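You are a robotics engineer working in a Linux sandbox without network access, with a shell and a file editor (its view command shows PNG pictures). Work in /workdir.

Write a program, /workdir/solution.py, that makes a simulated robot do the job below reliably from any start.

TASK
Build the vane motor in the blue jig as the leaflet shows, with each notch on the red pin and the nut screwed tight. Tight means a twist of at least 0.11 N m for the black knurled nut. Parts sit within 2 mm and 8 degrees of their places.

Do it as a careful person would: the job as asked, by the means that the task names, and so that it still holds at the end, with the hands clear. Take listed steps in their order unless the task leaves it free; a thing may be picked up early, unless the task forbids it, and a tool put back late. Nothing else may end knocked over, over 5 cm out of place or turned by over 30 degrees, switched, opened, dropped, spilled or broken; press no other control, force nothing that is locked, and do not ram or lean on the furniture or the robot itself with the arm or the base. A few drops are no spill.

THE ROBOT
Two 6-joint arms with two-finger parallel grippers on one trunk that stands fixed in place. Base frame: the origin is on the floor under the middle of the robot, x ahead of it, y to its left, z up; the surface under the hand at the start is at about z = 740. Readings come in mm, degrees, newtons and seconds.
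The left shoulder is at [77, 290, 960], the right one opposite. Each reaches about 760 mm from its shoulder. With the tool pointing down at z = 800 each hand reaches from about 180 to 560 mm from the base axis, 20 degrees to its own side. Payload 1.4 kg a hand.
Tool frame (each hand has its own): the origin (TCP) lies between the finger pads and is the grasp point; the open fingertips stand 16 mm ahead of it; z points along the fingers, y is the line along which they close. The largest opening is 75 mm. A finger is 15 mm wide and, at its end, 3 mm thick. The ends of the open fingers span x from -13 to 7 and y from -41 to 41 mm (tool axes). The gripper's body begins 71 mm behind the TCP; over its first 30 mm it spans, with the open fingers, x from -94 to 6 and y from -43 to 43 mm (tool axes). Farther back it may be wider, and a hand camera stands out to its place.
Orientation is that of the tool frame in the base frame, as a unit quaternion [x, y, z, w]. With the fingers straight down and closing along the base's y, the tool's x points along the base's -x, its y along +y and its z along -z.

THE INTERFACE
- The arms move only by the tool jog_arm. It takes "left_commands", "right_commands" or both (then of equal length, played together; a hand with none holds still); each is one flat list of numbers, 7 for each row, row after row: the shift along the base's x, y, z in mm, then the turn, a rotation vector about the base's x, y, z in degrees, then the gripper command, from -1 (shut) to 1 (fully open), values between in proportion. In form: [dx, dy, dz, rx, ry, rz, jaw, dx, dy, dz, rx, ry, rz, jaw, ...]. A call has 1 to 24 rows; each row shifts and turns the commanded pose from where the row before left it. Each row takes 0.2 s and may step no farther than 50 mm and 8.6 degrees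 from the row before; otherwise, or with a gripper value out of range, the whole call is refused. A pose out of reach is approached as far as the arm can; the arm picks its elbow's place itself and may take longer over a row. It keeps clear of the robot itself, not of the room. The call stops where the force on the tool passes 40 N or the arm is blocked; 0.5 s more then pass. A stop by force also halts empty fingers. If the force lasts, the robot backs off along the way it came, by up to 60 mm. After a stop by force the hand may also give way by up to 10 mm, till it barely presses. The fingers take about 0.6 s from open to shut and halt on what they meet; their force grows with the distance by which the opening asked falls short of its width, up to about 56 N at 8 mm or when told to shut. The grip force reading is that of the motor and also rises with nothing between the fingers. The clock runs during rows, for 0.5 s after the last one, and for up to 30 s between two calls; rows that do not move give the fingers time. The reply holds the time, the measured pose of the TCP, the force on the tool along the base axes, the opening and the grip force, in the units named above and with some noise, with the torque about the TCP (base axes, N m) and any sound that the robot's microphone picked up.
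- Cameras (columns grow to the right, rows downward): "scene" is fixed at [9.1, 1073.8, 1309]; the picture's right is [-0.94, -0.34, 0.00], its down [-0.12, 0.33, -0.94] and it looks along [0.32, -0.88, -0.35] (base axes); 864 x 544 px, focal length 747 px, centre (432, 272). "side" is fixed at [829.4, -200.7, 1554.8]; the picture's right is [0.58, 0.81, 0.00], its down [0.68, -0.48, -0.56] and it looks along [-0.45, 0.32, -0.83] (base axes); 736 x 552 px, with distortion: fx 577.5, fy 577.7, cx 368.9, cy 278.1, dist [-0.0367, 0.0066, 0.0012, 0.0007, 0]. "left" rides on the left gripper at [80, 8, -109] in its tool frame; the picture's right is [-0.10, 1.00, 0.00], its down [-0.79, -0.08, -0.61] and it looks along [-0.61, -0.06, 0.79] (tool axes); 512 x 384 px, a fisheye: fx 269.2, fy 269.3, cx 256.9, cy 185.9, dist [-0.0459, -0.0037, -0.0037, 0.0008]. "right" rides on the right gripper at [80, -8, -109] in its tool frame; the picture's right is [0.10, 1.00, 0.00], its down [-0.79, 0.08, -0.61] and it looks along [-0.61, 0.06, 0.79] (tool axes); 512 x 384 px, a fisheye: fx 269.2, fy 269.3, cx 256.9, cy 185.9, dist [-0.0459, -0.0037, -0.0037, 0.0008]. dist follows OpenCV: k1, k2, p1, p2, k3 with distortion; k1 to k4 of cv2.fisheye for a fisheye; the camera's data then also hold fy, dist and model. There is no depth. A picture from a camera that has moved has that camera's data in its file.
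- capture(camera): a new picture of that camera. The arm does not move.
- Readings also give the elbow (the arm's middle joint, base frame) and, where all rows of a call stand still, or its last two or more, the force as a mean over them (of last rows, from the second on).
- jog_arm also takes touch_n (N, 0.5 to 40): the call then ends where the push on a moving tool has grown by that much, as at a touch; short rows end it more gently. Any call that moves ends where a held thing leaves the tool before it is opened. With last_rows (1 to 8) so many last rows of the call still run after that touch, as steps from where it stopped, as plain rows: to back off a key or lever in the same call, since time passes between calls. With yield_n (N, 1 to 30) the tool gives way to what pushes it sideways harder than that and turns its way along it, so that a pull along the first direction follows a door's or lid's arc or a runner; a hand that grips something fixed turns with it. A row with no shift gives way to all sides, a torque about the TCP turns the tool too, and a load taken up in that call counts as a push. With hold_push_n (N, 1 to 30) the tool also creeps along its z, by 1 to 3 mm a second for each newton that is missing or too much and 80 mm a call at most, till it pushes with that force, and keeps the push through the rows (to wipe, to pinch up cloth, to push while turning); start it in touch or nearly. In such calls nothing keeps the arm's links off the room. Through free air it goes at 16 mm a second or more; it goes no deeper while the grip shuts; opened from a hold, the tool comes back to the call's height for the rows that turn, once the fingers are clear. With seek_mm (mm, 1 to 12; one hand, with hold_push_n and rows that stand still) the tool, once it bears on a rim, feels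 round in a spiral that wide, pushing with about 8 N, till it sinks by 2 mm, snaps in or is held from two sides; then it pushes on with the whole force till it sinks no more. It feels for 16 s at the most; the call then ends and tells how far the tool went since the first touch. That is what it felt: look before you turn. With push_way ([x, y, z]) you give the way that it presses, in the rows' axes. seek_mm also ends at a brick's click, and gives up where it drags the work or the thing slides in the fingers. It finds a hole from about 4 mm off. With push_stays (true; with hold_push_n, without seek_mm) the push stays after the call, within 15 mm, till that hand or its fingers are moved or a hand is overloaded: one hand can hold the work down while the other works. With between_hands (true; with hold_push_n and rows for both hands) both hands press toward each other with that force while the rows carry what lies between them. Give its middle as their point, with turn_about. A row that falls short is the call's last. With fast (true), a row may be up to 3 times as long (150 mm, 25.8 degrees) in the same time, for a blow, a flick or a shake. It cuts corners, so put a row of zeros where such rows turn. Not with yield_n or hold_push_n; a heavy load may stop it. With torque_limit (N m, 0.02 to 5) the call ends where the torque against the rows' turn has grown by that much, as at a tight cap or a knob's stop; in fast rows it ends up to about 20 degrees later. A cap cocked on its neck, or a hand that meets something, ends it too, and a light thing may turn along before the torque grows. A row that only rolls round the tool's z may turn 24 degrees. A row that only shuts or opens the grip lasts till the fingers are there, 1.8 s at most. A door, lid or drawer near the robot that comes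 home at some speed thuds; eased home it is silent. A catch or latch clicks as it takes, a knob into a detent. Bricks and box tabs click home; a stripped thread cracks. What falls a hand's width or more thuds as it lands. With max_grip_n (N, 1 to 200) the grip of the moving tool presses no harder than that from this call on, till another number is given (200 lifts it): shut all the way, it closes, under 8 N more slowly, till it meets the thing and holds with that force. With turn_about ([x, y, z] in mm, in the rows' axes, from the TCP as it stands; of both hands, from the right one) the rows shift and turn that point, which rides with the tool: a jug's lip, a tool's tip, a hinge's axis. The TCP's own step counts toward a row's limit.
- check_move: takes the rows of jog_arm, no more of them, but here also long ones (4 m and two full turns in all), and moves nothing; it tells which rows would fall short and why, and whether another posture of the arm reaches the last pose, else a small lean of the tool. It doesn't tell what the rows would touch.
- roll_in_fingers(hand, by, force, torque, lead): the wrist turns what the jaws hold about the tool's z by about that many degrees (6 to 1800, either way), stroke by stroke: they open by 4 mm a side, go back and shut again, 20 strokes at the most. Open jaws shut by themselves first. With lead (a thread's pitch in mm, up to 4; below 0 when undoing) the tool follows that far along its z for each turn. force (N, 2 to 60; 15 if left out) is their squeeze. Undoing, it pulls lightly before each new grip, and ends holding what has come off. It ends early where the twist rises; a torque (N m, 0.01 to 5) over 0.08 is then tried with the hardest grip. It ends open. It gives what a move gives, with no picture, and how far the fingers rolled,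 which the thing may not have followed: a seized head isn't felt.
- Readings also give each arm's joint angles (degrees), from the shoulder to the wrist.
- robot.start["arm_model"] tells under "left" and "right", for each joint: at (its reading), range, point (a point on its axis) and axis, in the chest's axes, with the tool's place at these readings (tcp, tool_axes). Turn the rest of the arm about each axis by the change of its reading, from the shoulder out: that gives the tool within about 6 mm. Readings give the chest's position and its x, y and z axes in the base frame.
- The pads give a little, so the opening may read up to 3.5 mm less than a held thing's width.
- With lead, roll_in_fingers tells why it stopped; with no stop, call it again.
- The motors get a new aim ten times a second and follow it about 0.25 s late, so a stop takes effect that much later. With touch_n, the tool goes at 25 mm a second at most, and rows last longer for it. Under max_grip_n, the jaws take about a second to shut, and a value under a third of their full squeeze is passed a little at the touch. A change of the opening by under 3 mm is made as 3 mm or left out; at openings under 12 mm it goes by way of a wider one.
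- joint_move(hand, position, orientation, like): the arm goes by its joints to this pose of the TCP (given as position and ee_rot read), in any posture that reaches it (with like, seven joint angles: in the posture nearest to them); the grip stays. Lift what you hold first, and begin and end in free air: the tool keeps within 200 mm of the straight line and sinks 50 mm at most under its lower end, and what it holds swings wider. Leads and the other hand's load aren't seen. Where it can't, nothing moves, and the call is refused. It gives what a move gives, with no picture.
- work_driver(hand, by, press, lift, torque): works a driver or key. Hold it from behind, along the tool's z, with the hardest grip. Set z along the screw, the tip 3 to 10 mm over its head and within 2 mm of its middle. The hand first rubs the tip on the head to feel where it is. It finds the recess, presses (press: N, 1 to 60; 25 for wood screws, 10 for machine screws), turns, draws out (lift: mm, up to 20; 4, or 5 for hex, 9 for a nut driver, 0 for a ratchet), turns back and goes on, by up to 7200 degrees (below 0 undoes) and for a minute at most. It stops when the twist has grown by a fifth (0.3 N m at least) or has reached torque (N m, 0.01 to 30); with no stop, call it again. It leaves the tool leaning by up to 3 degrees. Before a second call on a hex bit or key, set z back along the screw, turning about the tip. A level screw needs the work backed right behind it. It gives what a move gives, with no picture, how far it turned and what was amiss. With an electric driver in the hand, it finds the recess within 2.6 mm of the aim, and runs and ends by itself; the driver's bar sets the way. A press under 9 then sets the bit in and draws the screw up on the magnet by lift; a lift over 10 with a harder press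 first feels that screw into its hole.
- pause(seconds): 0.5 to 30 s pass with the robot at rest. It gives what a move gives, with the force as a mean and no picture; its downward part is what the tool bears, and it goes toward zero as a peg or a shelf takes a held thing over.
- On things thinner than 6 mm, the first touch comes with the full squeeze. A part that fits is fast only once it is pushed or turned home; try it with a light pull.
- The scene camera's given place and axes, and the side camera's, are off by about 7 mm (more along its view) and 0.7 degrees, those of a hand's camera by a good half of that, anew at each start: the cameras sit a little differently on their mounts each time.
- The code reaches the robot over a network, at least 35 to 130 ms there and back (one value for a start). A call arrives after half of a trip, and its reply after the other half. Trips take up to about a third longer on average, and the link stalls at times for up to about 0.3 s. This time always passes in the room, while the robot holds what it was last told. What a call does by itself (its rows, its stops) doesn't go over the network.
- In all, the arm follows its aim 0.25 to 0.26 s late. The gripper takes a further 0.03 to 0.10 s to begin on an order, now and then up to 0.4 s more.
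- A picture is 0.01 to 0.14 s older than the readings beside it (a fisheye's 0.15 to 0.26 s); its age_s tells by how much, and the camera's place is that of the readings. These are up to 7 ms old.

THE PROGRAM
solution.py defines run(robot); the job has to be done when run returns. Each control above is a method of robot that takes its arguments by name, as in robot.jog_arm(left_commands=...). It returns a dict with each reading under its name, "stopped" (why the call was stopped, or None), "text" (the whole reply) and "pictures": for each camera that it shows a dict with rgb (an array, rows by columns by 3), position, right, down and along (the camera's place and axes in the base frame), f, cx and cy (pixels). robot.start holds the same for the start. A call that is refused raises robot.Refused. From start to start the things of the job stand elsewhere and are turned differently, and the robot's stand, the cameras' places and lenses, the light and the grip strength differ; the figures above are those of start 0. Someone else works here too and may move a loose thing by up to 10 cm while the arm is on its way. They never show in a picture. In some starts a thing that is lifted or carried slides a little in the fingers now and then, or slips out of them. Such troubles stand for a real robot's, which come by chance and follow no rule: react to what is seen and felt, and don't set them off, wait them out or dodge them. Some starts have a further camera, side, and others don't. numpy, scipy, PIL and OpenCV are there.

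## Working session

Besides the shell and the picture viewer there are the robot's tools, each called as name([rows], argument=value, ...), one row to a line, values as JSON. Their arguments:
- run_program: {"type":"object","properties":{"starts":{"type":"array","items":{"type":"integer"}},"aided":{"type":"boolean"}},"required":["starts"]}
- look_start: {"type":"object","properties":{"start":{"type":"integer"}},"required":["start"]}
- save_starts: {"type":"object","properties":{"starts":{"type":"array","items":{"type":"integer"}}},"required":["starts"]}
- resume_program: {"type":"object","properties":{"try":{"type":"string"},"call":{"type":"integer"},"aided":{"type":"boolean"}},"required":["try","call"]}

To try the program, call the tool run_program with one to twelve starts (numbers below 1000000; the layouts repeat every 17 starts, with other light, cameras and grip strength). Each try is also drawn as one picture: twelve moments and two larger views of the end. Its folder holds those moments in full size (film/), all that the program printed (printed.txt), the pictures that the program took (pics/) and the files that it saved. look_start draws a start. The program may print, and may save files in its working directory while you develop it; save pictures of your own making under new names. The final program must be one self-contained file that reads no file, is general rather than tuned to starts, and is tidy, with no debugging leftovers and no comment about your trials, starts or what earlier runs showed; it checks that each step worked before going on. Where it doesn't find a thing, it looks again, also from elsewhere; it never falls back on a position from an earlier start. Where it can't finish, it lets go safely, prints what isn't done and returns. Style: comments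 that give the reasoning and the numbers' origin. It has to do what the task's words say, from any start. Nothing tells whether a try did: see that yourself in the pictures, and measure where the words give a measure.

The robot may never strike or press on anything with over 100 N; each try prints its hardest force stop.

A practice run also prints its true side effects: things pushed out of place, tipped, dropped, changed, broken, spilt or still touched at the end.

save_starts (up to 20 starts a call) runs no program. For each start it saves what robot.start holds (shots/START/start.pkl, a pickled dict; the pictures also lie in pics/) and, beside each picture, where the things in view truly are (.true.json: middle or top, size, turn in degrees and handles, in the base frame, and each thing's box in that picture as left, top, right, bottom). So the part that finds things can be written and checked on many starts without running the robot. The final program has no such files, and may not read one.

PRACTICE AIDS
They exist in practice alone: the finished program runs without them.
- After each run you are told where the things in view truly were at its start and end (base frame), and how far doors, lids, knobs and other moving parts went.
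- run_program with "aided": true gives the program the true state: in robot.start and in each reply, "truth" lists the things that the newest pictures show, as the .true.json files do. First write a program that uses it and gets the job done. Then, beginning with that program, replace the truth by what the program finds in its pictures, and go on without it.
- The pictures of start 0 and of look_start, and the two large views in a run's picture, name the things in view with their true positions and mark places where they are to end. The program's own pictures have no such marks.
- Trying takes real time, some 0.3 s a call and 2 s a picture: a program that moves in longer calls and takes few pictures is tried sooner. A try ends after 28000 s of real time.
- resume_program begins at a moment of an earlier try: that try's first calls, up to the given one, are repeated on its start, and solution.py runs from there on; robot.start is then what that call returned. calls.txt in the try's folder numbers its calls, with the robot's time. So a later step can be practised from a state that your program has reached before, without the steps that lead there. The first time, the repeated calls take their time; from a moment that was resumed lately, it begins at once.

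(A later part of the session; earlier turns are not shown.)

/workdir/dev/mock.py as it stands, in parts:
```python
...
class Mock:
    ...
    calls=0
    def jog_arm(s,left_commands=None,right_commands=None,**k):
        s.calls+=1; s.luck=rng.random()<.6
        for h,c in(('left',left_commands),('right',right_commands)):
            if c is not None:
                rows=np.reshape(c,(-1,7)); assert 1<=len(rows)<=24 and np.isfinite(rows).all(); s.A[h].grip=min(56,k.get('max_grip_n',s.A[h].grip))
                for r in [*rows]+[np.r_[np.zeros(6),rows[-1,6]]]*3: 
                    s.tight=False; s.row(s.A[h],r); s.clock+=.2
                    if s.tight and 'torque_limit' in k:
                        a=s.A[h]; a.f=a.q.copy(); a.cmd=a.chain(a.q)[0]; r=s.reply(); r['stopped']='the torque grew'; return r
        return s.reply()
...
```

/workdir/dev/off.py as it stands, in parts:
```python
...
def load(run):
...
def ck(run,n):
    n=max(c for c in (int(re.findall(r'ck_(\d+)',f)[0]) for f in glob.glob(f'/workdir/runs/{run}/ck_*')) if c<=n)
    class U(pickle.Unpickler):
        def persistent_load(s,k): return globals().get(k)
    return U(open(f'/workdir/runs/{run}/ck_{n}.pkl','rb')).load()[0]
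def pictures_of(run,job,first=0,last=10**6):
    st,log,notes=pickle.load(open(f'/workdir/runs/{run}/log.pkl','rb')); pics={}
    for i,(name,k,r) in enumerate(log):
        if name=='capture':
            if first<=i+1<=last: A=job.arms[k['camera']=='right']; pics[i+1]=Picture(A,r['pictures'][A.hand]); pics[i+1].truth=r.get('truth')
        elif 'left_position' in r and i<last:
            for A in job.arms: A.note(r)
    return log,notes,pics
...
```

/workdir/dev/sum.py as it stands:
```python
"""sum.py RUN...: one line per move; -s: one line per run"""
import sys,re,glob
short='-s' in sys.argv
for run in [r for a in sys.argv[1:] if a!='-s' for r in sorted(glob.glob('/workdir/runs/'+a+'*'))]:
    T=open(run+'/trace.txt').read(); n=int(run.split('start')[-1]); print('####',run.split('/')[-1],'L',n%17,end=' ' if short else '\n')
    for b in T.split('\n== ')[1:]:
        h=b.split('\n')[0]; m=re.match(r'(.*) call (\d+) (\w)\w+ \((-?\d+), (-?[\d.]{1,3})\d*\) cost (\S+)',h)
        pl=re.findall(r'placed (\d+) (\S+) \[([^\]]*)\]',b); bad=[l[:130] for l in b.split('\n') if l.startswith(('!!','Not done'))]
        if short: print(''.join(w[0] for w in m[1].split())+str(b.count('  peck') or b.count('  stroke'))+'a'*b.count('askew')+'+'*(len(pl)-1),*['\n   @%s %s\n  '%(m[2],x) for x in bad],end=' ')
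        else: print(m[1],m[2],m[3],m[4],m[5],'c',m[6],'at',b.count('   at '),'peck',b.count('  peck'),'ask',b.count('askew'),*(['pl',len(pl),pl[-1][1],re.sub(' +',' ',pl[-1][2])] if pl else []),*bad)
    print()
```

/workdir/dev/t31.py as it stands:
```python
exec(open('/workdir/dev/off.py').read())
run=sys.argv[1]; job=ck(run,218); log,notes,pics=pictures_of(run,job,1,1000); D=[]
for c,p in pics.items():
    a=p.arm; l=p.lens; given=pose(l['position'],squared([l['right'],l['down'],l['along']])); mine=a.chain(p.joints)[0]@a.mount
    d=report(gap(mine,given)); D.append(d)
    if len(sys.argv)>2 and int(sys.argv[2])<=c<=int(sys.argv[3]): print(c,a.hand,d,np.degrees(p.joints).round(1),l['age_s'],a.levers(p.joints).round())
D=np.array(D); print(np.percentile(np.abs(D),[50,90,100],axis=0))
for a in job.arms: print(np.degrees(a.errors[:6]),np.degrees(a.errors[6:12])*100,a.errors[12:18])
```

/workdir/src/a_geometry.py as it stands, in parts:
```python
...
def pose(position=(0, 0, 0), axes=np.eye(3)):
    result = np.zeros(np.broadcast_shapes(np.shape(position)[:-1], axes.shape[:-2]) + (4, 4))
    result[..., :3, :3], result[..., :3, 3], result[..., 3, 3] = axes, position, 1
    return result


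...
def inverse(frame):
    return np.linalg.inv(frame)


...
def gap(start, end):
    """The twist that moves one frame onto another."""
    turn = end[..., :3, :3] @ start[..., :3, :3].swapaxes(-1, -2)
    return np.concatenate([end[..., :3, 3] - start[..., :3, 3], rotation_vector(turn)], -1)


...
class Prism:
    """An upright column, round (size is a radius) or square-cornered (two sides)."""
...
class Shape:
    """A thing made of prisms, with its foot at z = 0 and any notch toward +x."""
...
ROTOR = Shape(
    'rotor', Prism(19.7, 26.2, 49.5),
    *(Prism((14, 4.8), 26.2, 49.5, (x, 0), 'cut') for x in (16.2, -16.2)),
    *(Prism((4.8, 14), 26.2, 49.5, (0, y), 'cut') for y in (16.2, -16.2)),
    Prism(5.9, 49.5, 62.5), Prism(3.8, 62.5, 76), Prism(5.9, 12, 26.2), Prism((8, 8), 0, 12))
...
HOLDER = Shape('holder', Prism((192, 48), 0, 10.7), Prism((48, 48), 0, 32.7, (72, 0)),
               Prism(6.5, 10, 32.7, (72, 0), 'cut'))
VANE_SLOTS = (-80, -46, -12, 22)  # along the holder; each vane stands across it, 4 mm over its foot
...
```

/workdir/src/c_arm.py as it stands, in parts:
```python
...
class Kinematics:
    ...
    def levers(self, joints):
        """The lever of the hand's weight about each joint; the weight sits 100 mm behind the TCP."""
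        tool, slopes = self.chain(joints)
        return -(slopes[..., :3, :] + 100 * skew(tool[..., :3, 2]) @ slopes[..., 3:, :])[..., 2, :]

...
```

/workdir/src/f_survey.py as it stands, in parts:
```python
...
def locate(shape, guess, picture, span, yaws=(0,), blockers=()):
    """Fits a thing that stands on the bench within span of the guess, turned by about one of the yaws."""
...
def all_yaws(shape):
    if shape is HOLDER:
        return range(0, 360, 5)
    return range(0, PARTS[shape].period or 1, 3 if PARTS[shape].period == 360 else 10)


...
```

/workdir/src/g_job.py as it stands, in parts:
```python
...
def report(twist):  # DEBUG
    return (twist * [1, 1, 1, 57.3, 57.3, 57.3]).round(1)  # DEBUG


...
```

run_program(starts=[137,138,140,143,147,149], aided=true)

```text
start 137: the program ran to its end; ended at 333 s after 148 calls; force stops 0; side effects: none; picture: runs/026_start137/film.png
truly, at the start (base frame, mm): ball bearing middle [322.0, -99.0, 744.0], turned -117.0 degrees; bronze end plate middle [358.0, 225.0, 745.0], turned -86.0 degrees; ball bearing middle [454.0, -171.0, 744.0], turned 55.0 degrees; bronze end plate middle [586.0, 159.0, 745.0], turned -17.0 degrees; dark motor cylinder middle [395.0, 93.0, 752.0], turned -53.0 degrees; slotted rotor middle [578.0, -128.0, 778.0], turned 1.0 degrees; fibre vane middle [525.0, -29.0, 755.0], turned -91.0 degrees; fibre vane middle [491.0, -29.0, 755.0], turned -91.0 degrees; fibre vane middle [457.0, -28.0, 755.0], turned -91.0 degrees; fibre vane middle [423.0, -27.0, 755.0], turned -91.0 degrees; black knurled nut middle [495.0, 192.0, 748.0], turned 79.0 degrees; blue tray middle [420.0, 572.0, 771.0], turned -90.0 degrees; nylon parts holder middle [503.0,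 -29.0, 756.0], turned 89.0 degrees; fine P400 sanding disc middle [590.0, 373.0, 761.0], turned 115.0 degrees; wooden bar holder middle [603.0, 572.0, 768.0], turned -90.0 degrees; yellow-taped bundle middle [185.0, -480.0, 758.0], turned -179.0 degrees
truly, at the end (base frame, mm): ball bearing middle [500.0, 100.0, 765.0], turned 75.0 degrees; bronze end plate middle [500.0, 100.0, 769.0], turned -90.0 degrees; ball bearing middle [454.0, -171.0, 744.0], turned 55.0 degrees; bronze end plate middle [586.0, 159.0, 745.0], turned -17.0 degrees; dark motor cylinder middle [395.0, 93.0, 752.0], turned -53.0 degrees; slotted rotor middle [554.0, -98.0, 760.0], turned 16.0 degrees; fibre vane middle [525.0, -24.0, 755.0], turned -89.0 degrees; fibre vane middle [491.0, -25.0, 755.0], turned -89.0 degrees; fibre vane middle [457.0, -25.0, 755.0], turned -89.0 degrees; fibre vane middle [423.0, -26.0, 755.0], turned -89.0 degrees; black knurled nut middle [495.0, 192.0, 748.0], turned 79.0 degrees; yellow-taped bundle middle [185.0, -480.0, 758.0], turned -179.0 degrees; red-taped bundle middle [115.0, -480.0, 758.0], turned -180.0 degrees; blue-taped bundle middle [45.0, -480.0, 758.0], turned 179.0 degrees; blue tray middle [420.0, 572.0, 771.0], turned -90.0 degrees; fine P400 sanding disc middle [590.0, 373.0, 761.0], turned 115.0 degrees
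Not done: fit the rotor, fit the cylinder, fit the vane, fit the vane, fit the vane, fit the vane, fit the upper plate, fit the bearing, fit the nut, tighten the nut. Stopped because the left arm fell short: out of reach.
calls 148 cpu 59

start 138: the program ran to its end; ended at 1355 s after 611 calls; force stops 0; side effects: none; picture: runs/026_start138/film.png
truly, at the start (base frame, mm): ball bearing middle [607.0, -93.0, 744.0], turned 19.0 degrees; bronze end plate middle [458.0, 66.0, 745.0], turned -85.0 degrees; ball bearing middle [370.0, -82.0, 744.0], turned -81.0 degrees; bronze end plate middle [595.0, 93.0, 745.0], turned -5.0 degrees; dark motor cylinder middle [571.0, 9.0, 752.0], turned 49.0 degrees; slotted rotor middle [380.0, 1.0, 778.0], turned 178.0 degrees; fibre vane middle [496.0, -201.0, 755.0], turned -109.0 degrees; fibre vane middle [463.0, -190.0, 755.0], turned -109.0 degrees; fibre vane middle [431.0, -179.0, 755.0], turned -109.0 degrees; fibre vane middle [399.0, -168.0, 755.0], turned -109.0 degrees; black knurled nut middle [487.0, -297.0, 748.0], turned 28.0 degrees; blue tray middle [420.0, 422.0, 771.0], turned -90.0 degrees; nylon parts holder middle [475.0, -194.0, 756.0], turned 71.0 degrees; wooden bar holder middle [603.0, 422.0, 768.0], turned -90.0 degrees; fine P400 sanding disc middle [590.0, 223.0, 761.0], turned 115.0 degrees
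truly, at the end (base frame, mm): ball bearing middle [500.0, -50.0, 807.0], turned -43.0 degrees; bronze end plate middle [500.0, -50.0, 769.0], turned -90.0 degrees; ball bearing middle [500.0, -50.0, 765.0], turned 11.0 degrees; bronze end plate middle [500.0, -50.0, 803.0], turned -89.0 degrees; dark motor cylinder middle [500.0, -49.0, 786.0], turned -89.0 degrees; slotted rotor middle [500.0, -50.0, 786.0], turned -94.0 degrees; fibre vane middle [515.0, -51.0, 785.0], turned 178.0 degrees; fibre vane middle [499.0, -66.0, 785.0], turned 89.0 degrees; fibre vane middle [483.0, -49.0, 785.0], turned 179.0 degrees; fibre vane middle [501.0, -34.0, 785.0], turned -92.0 degrees; black knurled nut middle [500.0, -50.0, 819.0], turned 115.0 degrees; blue tray middle [420.0, 422.0, 771.0], turned -90.0 degrees; nylon parts holder middle [474.0, -194.0, 756.0], turned 71.0 degrees; yellow-taped bundle middle [185.0, -630.0, 758.0], turned -179.0 degrees; red-taped bundle middle [115.0, -630.0, 758.0], turned -180.0 degrees; fine P400 sanding disc middle [590.0, 223.0, 761.0], turned 115.0 degrees
calls 611 cpu 102

start 140: the program ran to its end; ended at 223 s after 104 calls; force stops 0; side effects: none; picture: runs/026_start140/film.png
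truly, at the start (base frame, mm): ball bearing middle [433.0, 141.0, 744.0], turned -159.0 degrees; bronze end plate middle [339.0, 217.0, 745.0], turned -75.0 degrees; ball bearing middle [319.0, -101.0, 744.0], turned 79.0 degrees; bronze end plate middle [438.0, 221.0, 745.0], turned -95.0 degrees; dark motor cylinder middle [193.0, 15.0, 752.0], turned -112.0 degrees; slotted rotor middle [246.0, 108.0, 778.0], turned -23.0 degrees; fibre vane middle [369.0, -33.0, 755.0], turned -97.0 degrees; fibre vane middle [335.0, -29.0, 755.0], turned -97.0 degrees; fibre vane middle [301.0, -24.0, 755.0], turned -97.0 degrees; fibre vane middle [267.0, -20.0, 755.0], turned -97.0 degrees; black knurled nut middle [256.0, -117.0, 748.0], turned -57.0 degrees; nylon parts holder middle [347.0, -30.0, 756.0], turned 83.0 degrees; leaflet middle [597.0, 3.0, 873.0], turned -91.0 degrees; fine P400 sanding disc middle [440.0, 373.0, 761.0], turned 115.0 degrees; medium P240 sanding disc middle [585.0, 369.0, 761.0], turned 95.0 degrees
truly, at the end (base frame, mm): 
Not done: fit the cylinder, fit the vane, fit the vane, fit the vane, fit the vane, fit the upper plate, fit the bearing, fit the nut, tighten the nut. Stopped because the left arm fell short: out of reach.
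calls 103 cpu 48

start 143: the program ran to its end; ended at 1103 s after 533 calls; force stops 0; side effects: none; picture: runs/026_start143/film.png
truly, at the start (base frame, mm): ball bearing middle [543.0, 148.0, 744.0], turned -94.0 degrees; bronze end plate middle [439.0, 205.0, 745.0], turned -78.0 degrees; ball bearing middle [372.0, 25.0, 744.0], turned -138.0 degrees; bronze end plate middle [540.0, 63.0, 745.0], turned 125.0 degrees; dark motor cylinder middle [273.0, 35.0, 752.0], turned -19.0 degrees; slotted rotor middle [362.0, 47.0, 778.0], turned 123.0 degrees; fibre vane middle [477.0, -74.0, 755.0], turned -102.0 degrees; fibre vane middle [444.0, -67.0, 755.0], turned -102.0 degrees; fibre vane middle [411.0, -60.0, 755.0], turned -102.0 degrees; fibre vane middle [377.0, -53.0, 755.0], turned -102.0 degrees; black knurled nut middle [387.0, -198.0, 748.0], turned 153.0 degrees; blue tray middle [370.0, 572.0, 771.0], turned -90.0 degrees; nylon parts holder middle [456.0, -70.0, 756.0], turned 78.0 degrees; fine P400 sanding disc middle [540.0, 373.0, 761.0], turned 115.0 degrees; wooden bar holder middle [553.0, 572.0, 768.0], turned -90.0 degrees; yellow-taped bundle middle [135.0, -480.0, 758.0], turned -179.0 degrees
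truly, at the end (base frame, mm): ball bearing middle [450.0, 100.0, 765.0], turned -101.0 degrees; bronze end plate middle [450.0, 100.0, 769.0], turned -90.0 degrees; ball bearing middle [450.0, 100.0, 807.0], turned -50.0 degrees; bronze end plate middle [450.0, 100.0, 803.0], turned -90.0 degrees; dark motor cylinder middle [450.0, 100.0, 786.0], turned -90.0 degrees; slotted rotor middle [450.0, 100.0, 786.0], turned 176.0 degrees; fibre vane middle [449.0, 82.0, 785.0], turned -92.0 degrees; fibre vane middle [434.0, 101.0, 785.0], turned 177.0 degrees; fibre vane middle [465.0, 99.0, 785.0], turned -3.0 degrees; fibre vane middle [451.0, 115.0, 785.0], turned 86.0 degrees; black knurled nut middle [450.0, 100.0, 819.0], turned -120.0 degrees; yellow-taped bundle middle [135.0, -480.0, 758.0], turned -179.0 degrees; red-taped bundle middle [65.0, -480.0, 758.0], turned -180.0 degrees; blue tray middle [370.0, 572.0, 771.0], turned -90.0 degrees; blue-taped bundle middle [-5.0, -480.0, 758.0], turned 179.0 degrees; fine P400 sanding disc middle [540.0, 373.0, 761.0], turned 115.0 degrees
calls 533 cpu 178

start 147: the program ran to its end; ended at 920 s after 447 calls; force stops 0; side effects: none; picture: runs/026_start147/film.png
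truly, at the start (base frame, mm): ball bearing middle [539.0, 68.0, 744.0], turned -131.0 degrees; bronze end plate middle [403.0, 97.0, 745.0], turned -92.0 degrees; ball bearing middle [510.0, -241.0, 744.0], turned 85.0 degrees; bronze end plate middle [496.0, 135.0, 745.0], turned 96.0 degrees; dark motor cylinder middle [311.0, -25.0, 752.0], turned -40.0 degrees; slotted rotor middle [351.0, -216.0, 778.0], turned 86.0 degrees; fibre vane middle [411.0, -136.0, 755.0], turned -92.0 degrees; fibre vane middle [377.0, -134.0, 755.0], turned -92.0 degrees; fibre vane middle [343.0, -133.0, 755.0], turned -92.0 degrees; fibre vane middle [309.0, -131.0, 755.0], turned -92.0 degrees; black knurled nut middle [297.0, 62.0, 748.0], turned -173.0 degrees; nylon parts holder middle [389.0, -135.0, 756.0], turned 88.0 degrees; fine P400 sanding disc middle [540.0, 273.0, 761.0], turned 115.0 degrees; blue tray middle [370.0, 472.0, 771.0], turned -90.0 degrees; leaflet middle [701.0, -42.0, 873.0], turned -89.0 degrees
truly, at the end (base frame, mm): ball bearing middle [450.0, 0.0, 807.0], turned 138.0 degrees; bronze end plate middle [450.0, 0.0, 769.0], turned -90.0 degrees; ball bearing middle [450.0, 0.0, 765.0], turned -180.0 degrees; bronze end plate middle [450.0, 0.0, 803.0], turned -89.0 degrees; dark motor cylinder middle [450.0, -1.0, 786.0], turned -90.0 degrees; slotted rotor middle [450.0, 0.0, 786.0], turned 176.0 degrees; fibre vane middle [449.0, -18.0, 785.0], turned 87.0 degrees; fibre vane middle [465.0, -1.0, 785.0], turned 176.0 degrees; fibre vane middle [451.0, 15.0, 785.0], turned -94.0 degrees; fibre vane middle [435.0, 1.0, 785.0], turned -3.0 degrees; black knurled nut middle [450.0, 0.0, 819.0], turned -89.0 degrees; blue tray middle [370.0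, 472.0, 771.0], turned -90.0 degrees; nylon parts holder middle [388.0, -134.0, 756.0], turned 88.0 degrees; yellow-taped bundle middle [135.0, -580.0, 758.0], turned -179.0 degrees; fine P400 sanding disc middle [540.0, 273.0, 761.0], turned 115.0 degrees; red-taped bundle middle [65.0, -580.0, 758.0], turned -180.0 degrees
calls 447 cpu 92

start 149: the program ran to its end; ended at 736 s after 358 calls; force stops 0; side effects: none; picture: runs/026_start149/film.png
truly, at the start (base frame, mm): ball bearing middle [284.0, 2.0, 744.0], turned 87.0 degrees; bronze end plate middle [397.0, 245.0, 745.0], turned -79.0 degrees; ball bearing middle [527.0, 96.0, 744.0], turned -107.0 degrees; bronze end plate middle [540.0, 275.0, 745.0], turned -90.0 degrees; dark motor cylinder middle [331.0, 142.0, 752.0], turned 61.0 degrees; slotted rotor middle [501.0, 274.0, 778.0], turned 125.0 degrees; fibre vane middle [456.0, 32.0, 755.0], turned -89.0 degrees; fibre vane middle [422.0, 31.0, 755.0], turned -89.0 degrees; fibre vane middle [388.0, 31.0, 755.0], turned -89.0 degrees; fibre vane middle [354.0, 30.0, 755.0], turned -89.0 degrees; black knurled nut middle [538.0, 151.0, 748.0], turned -71.0 degrees; yellow-taped bundle middle [135.0, -430.0, 758.0], turned -179.0 degrees; red-taped bundle middle [65.0, -430.0, 758.0], turned -180.0 degrees; nylon parts holder middle [434.0, 31.0, 756.0], turned 91.0 degrees; fine P400 sanding disc middle [540.0, 423.0, 761.0], turned 115.0 degrees; leaflet middle [692.0, 90.0, 873.0], turned -88.0 degrees
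truly, at the end (base frame, mm): ball bearing middle [450.0, 150.0, 765.0], turned 179.0 degrees; bronze end plate middle [450.0, 150.0, 769.0], turned -89.0 degrees; ball bearing middle [450.0, 150.0, 807.0], turned -5.0 degrees; bronze end plate middle [450.0, 150.0, 803.0], turned -89.0 degrees; dark motor cylinder middle [451.0, 150.0, 786.0], turned -86.0 degrees; slotted rotor middle [450.0, 150.0, 786.0], turned 176.0 degrees; fibre vane middle [435.0, 152.0, 785.0], turned -4.0 degrees; fibre vane middle [467.0, 149.0, 785.0], turned -3.0 degrees; fibre vane middle [449.0, 135.0, 785.0], turned -94.0 degrees; fibre vane middle [451.0, 165.0, 785.0], turned 86.0 degrees; black knurled nut middle [450.0, 150.0, 819.0], turned 148.0 degrees; yellow-taped bundle middle [135.0, -430.0, 758.0], turned -179.0 degrees; red-taped bundle middle [65.0, -430.0, 758.0], turned -180.0 degrees; blue-taped bundle middle [-5.0, -430.0, 758.0], turned 179.0 degrees; fine P400 sanding disc middle [540.0, 423.0, 761.0], turned 115.0 degrees; blue tray middle [370.0, 622.0, 771.0], turned -90.0 degrees
truly, parts that move: brown tube carton left wall turns from 90 (shut) to 0 (open) degrees: 2 at the start, 2 to 2 on the way, 2 at the end; brown tube carton left bottom flap turns from 90 (shut) to 0 (open) degrees: 0 at the start, 0 to 0 on the way, 0 at the end
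calls 358 cpu 79
```

```bash
cd /workdir && cp -r src src_bak8; python3 dev/sum.py -s 026; grep -A45 "== rotor" runs/026_start137/trace.txt | grep -v "   jig\|^    " | cut -c1-420 | head -60; tail -12 runs/026_start140/trace.txt | cut -c1-600
```

```text
#### 026_start137 L 1 b1 lp1 r0 
   @79 !! the rotor is not where it was
   r0 
   @92 !! the rotor is not where it was
   r0 
   @102 !! the rotor is not where it was
   r0 
   @112 !! the rotor is not where it was
   r0 
   @122 !! the rotor is not where it was
   r0 
   @132 !! the rotor is not where it was
   r0 
   @141 !! the rotor is not where it was
   
   @141 !! STOP call 145 ['clock: 327.2', "left hand out of reach, approached as far as the arm can: row 6 (row 6: the arm would meet the 
   
   @141 Not done: fit the rotor, fit the cylinder, fit the vane, fit the vane, fit the vane, fit the vane, fit the upper plate, fit the be
   
#### 026_start138 L 2 b1 lp1 r1 c0 c1 v1 v1+ v1+ v1 up0 up1 b1 n1 s41 
   @276 !! the nut does not get tight
   
   @276 !! the fingers shut without the nut
   
   @276 !! the fingers shut without the nut
   
   @276 !! the fingers shut without the nut
   
#### 026_start140 L 4 b1 lp1 r1 c0 
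   @93 !! the cylinder is not where it was
   
   @93 !! STOP call 101 ['clock: 215.3', "left hand out of reach, approached as far as the arm can: row 4 (row 4: the arm would meet the 
   
   @93 Not done: fit the cylinder, fit the vane, fit the vane, fit the vane, fit the vane, fit the upper plate, fit the bearing, fit the 
   
#### 026_start143 L 7 b1 lp1 r1 c0 
   @126 !! STOP call 134 ['clock: 292.0', "left joints allow a turn about the tool's z of: [150.0, -90.0]", 'stopped in row 6 (left hand):
   
   @126 !! the left arm fell short: stopped in row 6 (left hand): the held thing left the tool; the commanded pose is now the measured one
   c23a 
   @142 !! the cylinder does not go in
   c21aaa 
   @207 !! the cylinder does not go in
   c1 v1+ v1 v0 v1 v1 up0 up0 
   @369 !! the upper plate is not where it was
   up1 b1 n1 s13 
#### 026_start147 L 11 b1 lp1 r1 c1 v1+ v1+ v1 v1 up2 b0 
   @215 !! the bearing is not where it was
   b0 
   @225 !! the bearing is not where it was
   b0 
   @235 !! the bearing is not where it was
   b0 
   @245 !! the bearing is not where it was
   b0 
   @255 !! the bearing is not where it was
   b0 
   @265 !! the bearing is not where it was
   b0 
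   @275 !! the bearing is not where it was
   b0 b0 b0 
   @289 !! the bearing is not where it was
   b0 b1a n1 s12 
#### 026_start149 L 13 b1 lp0 
   @54 !! the lower plate is not where it was
   lp2 r1 c1 v1 v1 v1 v1 up1 b2 n1+ s13 
== rotor call 79 right (-8, 0.33333333333333337) cost 5.1 at [ 585. -121.] to [352.   4. 740.] yaws [139, 48]
   check holder 258 0.94 [-3.2 -1.5 -5.  -1.2  0.8  0.3] z 735.0
   check rotor 160 0.87 [-0.3  1.5 -6.3 -0.2 -0.   0.8] z 733.7
   check rotor 201 0.36 [ 9.  10.1  1.6 -0.  -0.2 -2.9] z 735.3
!! the rotor is not where it was
== rotor call 92 left (36, 4.0) cost 3.7 at [630.  43.] to [505. 107. 748.] yaws [-12, -101]
   check holder 213 0.98 [ 1.7  2.3  3.5  0.1 -0.2  2.7] z 738.5
   check rotor 187 0.36 [-2.9 13.8 -2.3 -0.1 -0.  37.2] z 737.7
!! the rotor is not where it was
== rotor call 102 left (0, 1.0) cost 0.1 at [428. 127.] to [505. 107. 748.] yaws [72, 73]
   check holder 279 0.96 [ 1.5  3.3 -0.5  0.6 -0.1 -0.2] z 738.0
   check cylinder 197 0.96 [-0.9 -0.8  0.9 -0.   0.2 -1.5] z 740.9
   check rotor 168 0.26 [15.2  8.3  0.  -0.   0.  -6. ] z 740.0
!! the rotor is not where it was
== rotor call 112 left (-8, 0.33333333333333337) cost 1.3 at [524.  16.] to [505. 107. 748.] yaws [84, 85]
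   check holder 439 0.95 [-3.3 -2.8  2.3 -0.1  0.4 -0.5] z 740.3
   check rotor 180 0.25 [-14.2   0.8  -0.1   0.   -0.   83.7] z 739.9
!! the rotor is not where it was
== rotor call 122 left (0, 1.0) cost 0.1 at [386.  66.] to [505. 107. 748.] yaws [72, 73]
   check holder 521 0.95 [ 2.5  2.1 -0.2  0.   0.   0.3] z 740.1
   check cylinder 189 0.95 [ 0.1 -1.   0.5 -0.1  0.1  0.1] z 741.4
   check rotor 186 0.38 [ 1.2  5.7 -0.1 -0.1 -0.  60.2] z 739.9
!! the rotor is not where it was
== rotor call 132 left (0, 1.0) cost 0.1 at [242.  30.] to [505. 107. 748.] yaws [-18, 73]
   check rotor 181 0.2 [-1.   3.   0.2  0.   0.  45. ] z 740.2
!! the rotor is not where it was
== rotor call 141 left (0, 1.0) cost 0.3 at [186. 176.] to [505. 107. 748.] yaws [0, 91]
   check rotor 165 0.08 [  2.8 -11.    0.    0.    0.   49.4] z 740.0
!! the rotor is not where it was
!! STOP call 145 ['clock: 327.2', "left hand out of reach, approached as far as the arm can: row 6 (row 6: the arm would meet the robot's body; short by 5.0 mm and 7.0 degrees)", "left joints allow a turn about the tool's z of: [0.0, -100.0]"]
Not done: fit the rotor, fit the cylinder, fit the vane, fit the vane, fit the vane, fit the vane, fit the upper plate, fit the bearing, fit the nut, tighten the nut. Stopped because the left arm fell short: out of reach.
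  lower [ 0.2 -0.  -0.3  0.  -0.3  0.3] [-0.8, 0.3, 2.7]
   held 172 0.66 [-0.1 -0.1 -0.2  0.3 -0.2  0.3] total [-0.9 -0.4 -1.8  0.8 -0.4  0.2] 
   jig 464 0.86 [-0.1 -0.4  0.4 -0.2  0.1 -0.1] tilt 0.41
   jig 578 0.84 [-0.5 -0.5 -0.2  0.2 -0.2 -0.2] tilt 0.15
  placed 180 0.69 [-0.1  0.1 -0.   0.3 -0.1 -0.6] []
== cylinder call 93 right (0, 1.0) cost 3.2 at [173.  20.] to [196. 196. 740.] yaws [6, -30]
   check holder 226 0.88 [ 0.9  7.3 -1.6  0.2  0.2  0.5] z 740.6
   check cylinder 285 0.27 [  3.7   2.8  -1.3   0.    0.1 -13.3] z 738.7
!! the cylinder is not where it was
!! STOP call 101 ['clock: 215.3', "left hand out of reach, approached as far as the arm can: row 4 (row 4: the arm would meet the robot's body; short by 13.0 mm and 8.0 degrees)", "left joints allow a turn about the tool's z of: [50.0, -190.0]"]
Going on from the measured pose: it found no way there; nothing moved
Not done: fit the cylinder, fit the vane, fit the vane, fit the vane, fit the vane, fit the upper plate, fit the bearing, fit the nut, tighten the nut. Stopped because the left arm fell short: out of reach.
```

```bash
cd /workdir && cat dev/t29.py dev/t22.py; sed -n 79,90p runs/026_start137/calls.txt | cut -c1-150; python3 dev/t22.py 026_start137 rotor | tail -12 | cut -c1-200; python3 dev/t29.py 026_start137 79 82 84
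```

```text
"""t29.py RUN CK call..: whole pictures with the believed things"""
exec(open('/workdir/dev/off.py').read())
run=sys.argv[1]; job=ck(run,int(sys.argv[2])); calls=[int(c) for c in sys.argv[3:]]; log,notes,pics=pictures_of(run,job,min(calls),max(calls)+6); ims=[]
for c in calls:
    c=min(k for k in pics if k>=c); p=pics[c]
    im=draw(p,[(t.shape,t.frame) for t in job.bench.things()],None,0,1.5 if 0 else 2)[::1,::1]; im=cv2.resize(im,None,fx=.75,fy=.75,interpolation=cv2.INTER_AREA); cv2.putText(im,str(c),(5,20),0,.7,(255,255,0),2); ims.append(im)
    print(c,p.tool[:3,3],p.camera[:3,3])
save(ims,2)
"""t22.py RUN name: truth of things with that name over time"""
import pickle,sys,numpy as np
st,log,notes=pickle.load(open(f'/workdir/runs/{sys.argv[1]}/log.pkl','rb')); seen=[]
for i,(n,k,r) in enumerate(log):
    for t in r.get('truth') or []:
        if sys.argv[2] in t['name']:
            v=(t['centre'],t['yaw'],t['tilt'])
            if v not in seen: seen.append(v); print(i+1,*v)
79 167.6 s capture
80 174.8 s jog_arm
81 180.2 s jog_arm
82 180.3 s capture
83 183.4 s jog_arm
84 183.5 s capture
85 185.3 s jog_arm
86 190.9 s jog_arm
87 192.9 s jog_arm
88 193.0 s capture
89 196.5 s jog_arm
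90 196.6 s capture
1 [578.0, -128.0, 778.0] 1.0 0
83 [582.0, -119.0, 778.0] 0.0 15
84 [581.0, -118.0, 778.0] 0.0 15
85 [554.0, -98.0, 760.0] 16.0 90
82 [ 587.67 -120.39  867.34] [ 634.32 -155.33  990.14]
84 [ 580.62 -117.71  802.56] [ 633.61 -148.62  923.86]
```

View /workdir/pics/f.png

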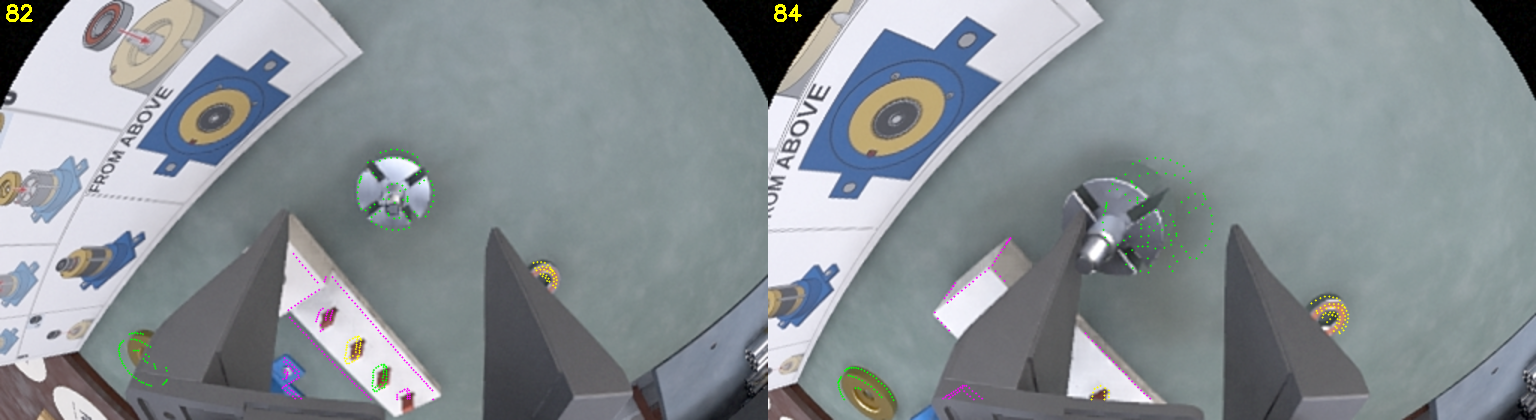

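```bash
cd /workdir && cat > dev/t35.py <<'E'
exec(open('/workdir/dev/off.py').read())
run='026_start137'; job=ck(run,79); log,notes,pics=pictures_of(run,job,80,90); b=job.bench
R=[t for t in b.loose if t.shape is ROTOR][0]
shape = Shape('holder', *HOLDER.prisms, *(Prism((4, 10), 4, 27, (s, 0)) for s in VANE_SLOTS))
F={}
for c in (82,84):
    p=pics[c]; f=locate(shape,b.holder.frame,p,14,(-3,0,3)); F[c]=f.frame; print(c,f.count,f.support,report(gap(b.holder.frame,f.frame)),np.degrees(p.joints),p.arm.levers(p.joints))
r=locate(ROTOR,R.frame,pics[82],16,all_yaws(ROTOR)); print(r.frame[:3,3],r.support,np.sqrt(np.diag(np.linalg.inv(r.information)))[:3])
print('rotor in tool at 84, by readings',(inverse(pics[84].tool)@r.frame@pose((0,0,49.5)))[:3,3],'by holder',(inverse(pics[84].tool)@F[84]@inverse(F[82])@r.frame@pose((0,0,49.5)))[:3,3])
print(np.reshape(log[82][1]['right_commands'],(-1,7)).round(1)); print(log[82][2]['text'][:900])
E
python3 dev/t35.py
```

```text
82 258 0.9429657794676806 [-3.2 -1.5 -5.  -1.2  0.8  0.3] [  24.37   69.36   23.79   83.92   98.38 -112.66] [ -0.   518.89 271.81  23.9  -49.84  -0.4 ]
84 138 0.9300699300699301 [-0.4  2.4 -3.2 -0.4  0.2  0.7] [  24.9    69.65   37.62   72.59   98.38 -113.62] [ -0.   517.37 269.82  18.08 -49.61  -2.48]
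[ 585.1  -119.83  733.73] 0.8666666666666667 [0.63 0.65 1.38]
rotor in tool at 84, by readings [ 2.02 -1.57 19.77] by holder [ 1.98 -6.23 18.5 ]
[[  3.6   1.7  12.1   0.8  -1.6   0.2   0.4]
 [ -0.6   0.4  -9.3  -0.1   0.3   0.2   0.4]
 [ -1.7   0.2 -17.   -0.3   0.7   0.3   0.4]
 [ -2.3  -0.2 -18.5  -0.5   1.    0.3   0.4]
 [ -2.3  -0.4 -15.4  -0.4   0.9   0.2   0.4]
 [ -0.9   0.2 -10.1  -0.2   0.4   0.2   0.4]
 [ -0.5   0.1  -4.6  -0.1   0.2   0.1   0.4]
 [  0.    0.    0.    0.    0.    0.    0.4]
 [  0.    0.    0.    0.    0.    0.    0.4]]
clock: 183.4
left_position: [249.9, 326.6, 950.8]
left_ee_rot: [0.002, 1.0, -0.007, -0.006]
left_ft_force: [2.1, -0.4, 0.2]
left_mean force: [2.12, -0.41, 1.2]
left_ft_torque: [0.02, 0.01, 0.04]
left_grip_width: 75.0
left_finger_force: 0.1
left_joint angles: [-7.0, -6.9, 0.0, 117.9, 69.8, 89.3, -7.2]
left_elbow: [48.0, 299.0, 1222.0]
right_position: [574.5, -131.6, 803.9]
right_ee_rot: [0.933, -0.353, 0.053, 0.05]
right_ft_force: [-5.6, -2.3, 0.8]
right_mean force: [-6.31, -3.18, 0.12]
right_ft_torque: [-0.08, 0.01, -0.02]
right_grip_width: 53.1
right_finger_force: 0.0
right_joint angles: [24.9, 69.6, 0.0, 37.6, 72.6, 98.4, -113.6]
right_elbow: [302.9, -186.9, 1052.0]
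right joints allow a turn about the tool's z of: [10.0, 0.0]
chest position: [-0.2, -0.0, 960.2]
chest axes: [[1.0, 0.0, 0.0], [0.0, 1.0, 0.0], [0.0, 0.0, 1.0]]
```

```bash
cd /workdir && grep -A60 "== bearing call 215" runs/026_start147/trace.txt | grep -v "   jig" | cut -c1-170 | head -24; echo ...; grep -A22 "== bearing call 275" runs/026_start147/trace.txt | cut -c1-170; python3 dev/t29.py 026_start147 215 217 219; cp pics/f.png pics/g.png; python3 dev/t29.py 026_start140 93 95 
```

```text
== bearing call 215 left (0, 1.0) cost 1.6 at [549.  59.] to [458.  -9. 803.] yaws [90, -145]
   check bearing 223 0.13 [ 1.5 15.2 -0.1 -0.  -0.  -0. ] z 738.3
!! the bearing is not where it was
    bearing [548.5  58. ] 0.54 [(np.float64(0.91), 0), (np.float64(0.8), 0)] 0.59
    bearing [631.  79.] 0.15 [(np.float64(0.42), 0), (np.float64(0.37), 0)] -0.2
    bearing [427.   50.5] 0.14 [(np.float64(0.19), 0), (np.float64(0.25), 0)] -0.22
== bearing call 225 left (0, 1.0) cost 1.1 at [548.  56.] to [458.  -9. 803.] yaws [90, -145]
   check bearing 223 0.17 [ 9.8 16.3  0.   0.   0.  -0. ] z 740.0
!! the bearing is not where it was
    bearing [548.5  58. ] 0.57 [(np.float64(0.89), 0), (np.float64(0.78), 0)] 0.64
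    bearing [631.  79.] 0.17 [(np.float64(0.39), 0), (np.float64(0.45), 0)] -0.15
    bearing [428.5  50.5] 0.14 [(np.float64(0.21), 0), (np.float64(0.18), 0)] -0.22
== bearing call 235 left (0, 1.0) cost 1.0 at [548.  56.] to [458.  -9. 803.] yaws [90, -145]
   check bearing 223 0.28 [-16.9   2.5  -0.6  -0.    0.   -0. ] z 739.4
!! the bearing is not where it was
    bearing [550.  58.] 0.54 [(np.float64(0.91), 0), (np.float64(0.77), 0)] 0.58
    bearing [631.  79.] 0.17 [(np.float64(0.41), 0), (np.float64(0.39), 0)] -0.16
    bearing [428.5  49. ] 0.14 [(np.float64(0.25), 0), (np.float64(0.23), 0)] -0.21
== bearing call 245 left (0, 1.0) cost 1.1 at [549.  56.] to [458.  -9. 803.] yaws [90, -145]
   check bearing 222 0.11 [-12.7   5.5   0.    0.   -0.   -0. ] z 740.0
!! the bearing is not where it was
    bearing [548.5  58. ] 0.53 [(np.float64(0.91), 0), (np.float64(0.83), 0)] 0.57
    bearing [631.   77.5] 0.18 [(np.float64(0.43), 0), (np.float64(0.41), 0)] -0.15
    bearing [427.   50.5] 0.14 [(np.float64(0.19), 0), (np.float64(0.19), 0)] -0.21
...
== bearing call 275 left (0, 1.0) cost 1.0 at [548.  56.] to [458.  -9. 803.] yaws [90, -145]
   check bearing 222 0.5 [-9.6  1.7 -3.5 -0.1 -0.   0. ] z 736.5
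!! the bearing is not where it was
    bearing [548.5  58. ] 0.56 [(np.float64(0.88), 0), (np.float64(0.8), 0)] 0.61
    bearing [631.   77.5] 0.16 [(np.float64(0.41), 0), (np.float64(0.39), 0)] -0.18
    bearing [427.   50.5] 0.15 [(np.float64(0.23), 0), (np.float64(0.18), 0)] -0.2
== bearing call 285 left (0, 1.0) cost 1.1 at [549.  56.] to [458.  -9. 803.] yaws [90, -145]
   check bearing 223 0.64 [ 0.8  0.5 -3.2 -0.2  0.1  0. ] z 736.8
== bearing call 287 left (16, 2.333333333333333) cost 1.9 at [549.  56.] to [458.  -9. 803.] yaws [-6, -97]
   check bearing 221 0.92 [ 9.1 -4.7  4.  -0.1 -0.2  0. ] z 740.8
== bearing call 289 left (24, 3.0) cost 2.3 at [559.  52.] to [458.  -9. 803.] yaws [0, -109]
   check bearing 222 0.11 [ 4. -3.  0.  0.  0.  0.] z 740.8
!! the bearing is not where it was
    bearing [550.  58.] 0.6 [(np.float64(0.93), 0), (np.float64(0.8), 0)] 0.7
    bearing [631.  79.] 0.17 [(np.float64(0.42), 0), (np.float64(0.41), 0)] -0.16
    bearing [431.5  47.5] 0.14 [(np.float64(0.14), 0), (np.float64(0.23), 0)] -0.23
== bearing call 298 left (0, 1.0) cost 1.1 at [549.  56.] to [458.  -9. 803.] yaws [90, -145]
   check bearing 222 0.67 [ 4.2 -0.5 -1.8 -0.1  0.  -0. ] z 738.2
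== bearing call 300 left (16, 2.333333333333333) cost 2.1 at [553.  56.] to [458.  -9. 803.] yaws [-6, -97]
   check bearing 221 0.92 [ 0.9 -2.1  1.3 -0.  -0.1 -0. ] z 739.5
   check bearing 134 0.83 [-1.7 -0.3 -1.1  0.   0.  -0. ] z 738.4
   felt 139 0.64 [-3.6  0.7  2.2  0.  -0.  -0. ] level 740.6 [-5.6, 3.1, 3.8]
   at [-1.8  0.5 -2.7] [0.  0.4 0.1]
217 [545.79  59.73 844.88] [534.07 -22.4  955.02]
221 [541.26 170.31 869.35] [549.64 297.43 922.12]
96 [174.78  19.39 856.07] [ 92.83   3.27 967.02]
```

View /workdir/pics/g.png

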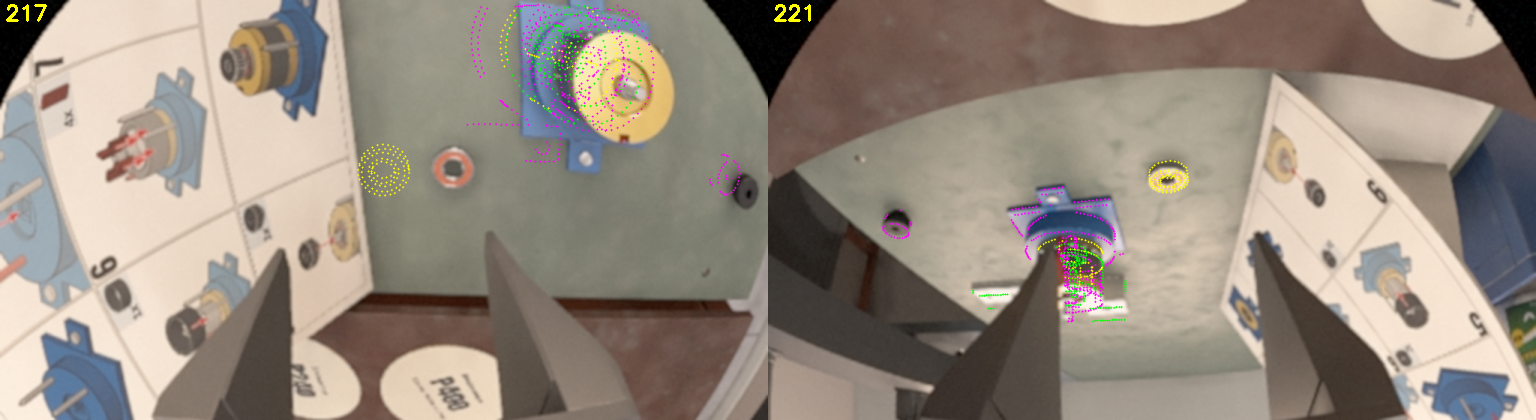

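View /workdir/pics/f.png

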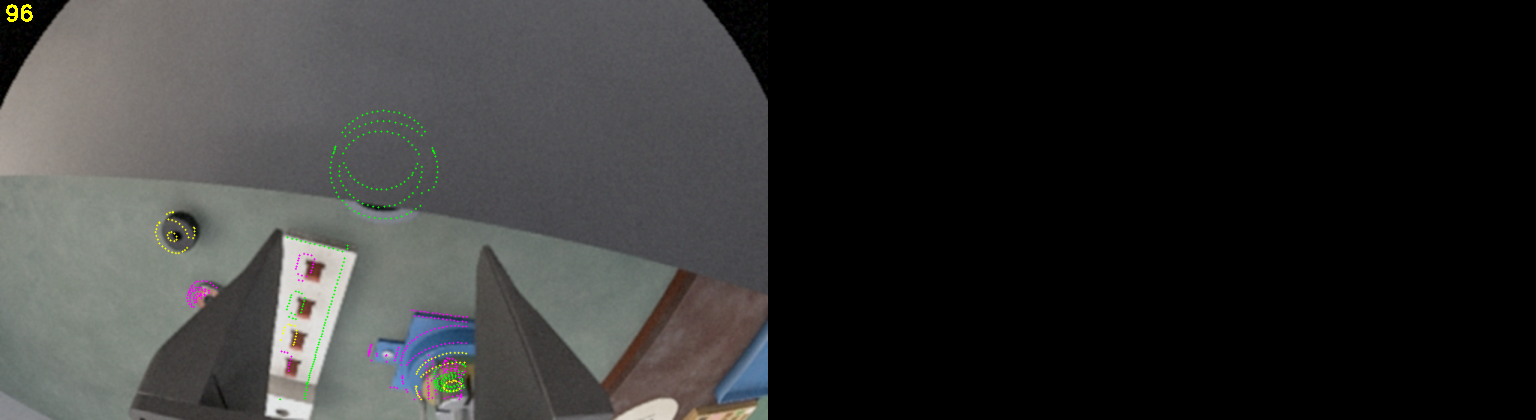

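```bash
cd /workdir && python3 dev/t31.py 026_start147 205 226; python3 - <<'E'
import pickle,numpy as np
np.set_printoptions(suppress=True,linewidth=200)
st,log,notes=pickle.load(open('/workdir/runs/026_start147/log.pkl','rb'))
print(np.reshape(log[215][1]['left_commands'],(-1,7)).round(1)[-8:]); print('\n'.join(l for l in log[215][2]['text'].split('\n') if not l.startswith(('right','chest'))))
print(log[217][2]['left_joint angles'])
E
```

```text
205 left [-0.3  0.7  0.2 -0.  -0.   0. ] [ 32.4  56.3  53.5  72.7  90.6 102.2] 0.2 [ -0. 474. 254.   3.  42.   2.]
207 left [-0.3  1.1  0.1 -0.  -0.   0. ] [ 32.4  57.8  53.3  72.5  90.5 102.1] 0.2 [ -0. 474. 251.   0.  42.   3.]
212 left [-0.3  1.   0.2 -0.  -0.1  0. ] [ 32.5  58.   55.6  69.5  90.6 102.3] 0.218 [ -0. 474. 250.   2.  42.   2.]
215 left [-0.4  0.9  0.1 -0.  -0.1 -0. ] [ 32.4  57.1  51.6  74.8  90.7 102.4] 0.212 [ -0. 474. 252.   1.  42.   3.]
217 left [-0.3  0.7 -0.4 -0.  -0.2 -0.1] [ 20.9  72.3  21.4  87.9  89.9 109.7] 0.199 [ -0. 511. 259.  11.  41.   1.]
221 left [-0.7  0.3  0.2  0.1 -0.   0. ] [  8.9  52.6  54.   70.7  60.7 -80.2] 0.23 [ -0. 461. 252.  -0.  -5.  -2.]
223 left [-0.2 -0.1 -0.  -0.   0.   0. ] [25.7 49.2 59.5 59.9 89.4 -5. ] 0.227 [ -0. 436. 236. -15.  -3.   0.]
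225 left [-0.5  0.5  0.2 -0.  -0.  -0.1] [ 41.   48.4  60.5  63.7 118.4  67.5] 0.205 [ -0. 451. 254.   3.   4.   3.]
[[0.2 0.2 0.1 0.  0.  0. ]
 [0.8 0.9 0.3 0.1 0.1 0.1]
 [1.4 1.5 6.2 0.5 1.2 0.1]]
[ 0.98 -0.12 -1.23 -2.54 -0.22  1.81] [ 0.    0.14  0.03  0.32  0.28 -0.  ] [-2.26  0.08  0.45  2.68  0.78 -0.7 ]
[-1.1  -0.46  0.25 -0.04  1.12  3.39] [0.   0.02 0.11 0.43 0.06 0.  ] [ 2.26 -0.08 -0.52 -4.26 -4.68  6.9 ]
[[22.3 14.1 -2.6 -0.5 -0.4  4.6  1. ]
 [22.  15.9 -0.1 -0.5 -0.8  4.5  1. ]
 [17.4 14.9 -0.2 -0.4 -0.7  3.8  1. ]
 [12.2 11.8 -0.3 -0.3 -0.5  2.8  1. ]
 [ 7.6  8.  -0.2 -0.2 -0.3  1.8  1. ]
 [ 0.2  0.  -2.2  0.5  0.3 -0.4  1. ]
 [ 0.   0.   0.   0.   0.   0.   1. ]
 [ 0.   0.   0.   0.   0.   0.   1. ]]
clock: 408.8
left_position: [538.7, 73.0, 844.0]
left_ee_rot: [-0.7, 0.714, 0.012, -0.006]
left_ft_force: [5.7, -2.6, -0.3]
left_mean force: [0.9, -0.89, -0.77]
left_ft_torque: [0.02, 0.04, 0.0]
left_grip_width: 75.0
left_finger_force: 0.0
left_joint angles: [20.9, 72.3, 0.0, 21.4, 87.9, 89.9, 109.7]
left_elbow: [314.0, 202.9, 1039.9]
left joints allow a turn about the tool's z of: [0.0, 0.0]
[20.8, 66.0, 0.0, 26.3, 86.1, 89.7, 109.6]
```

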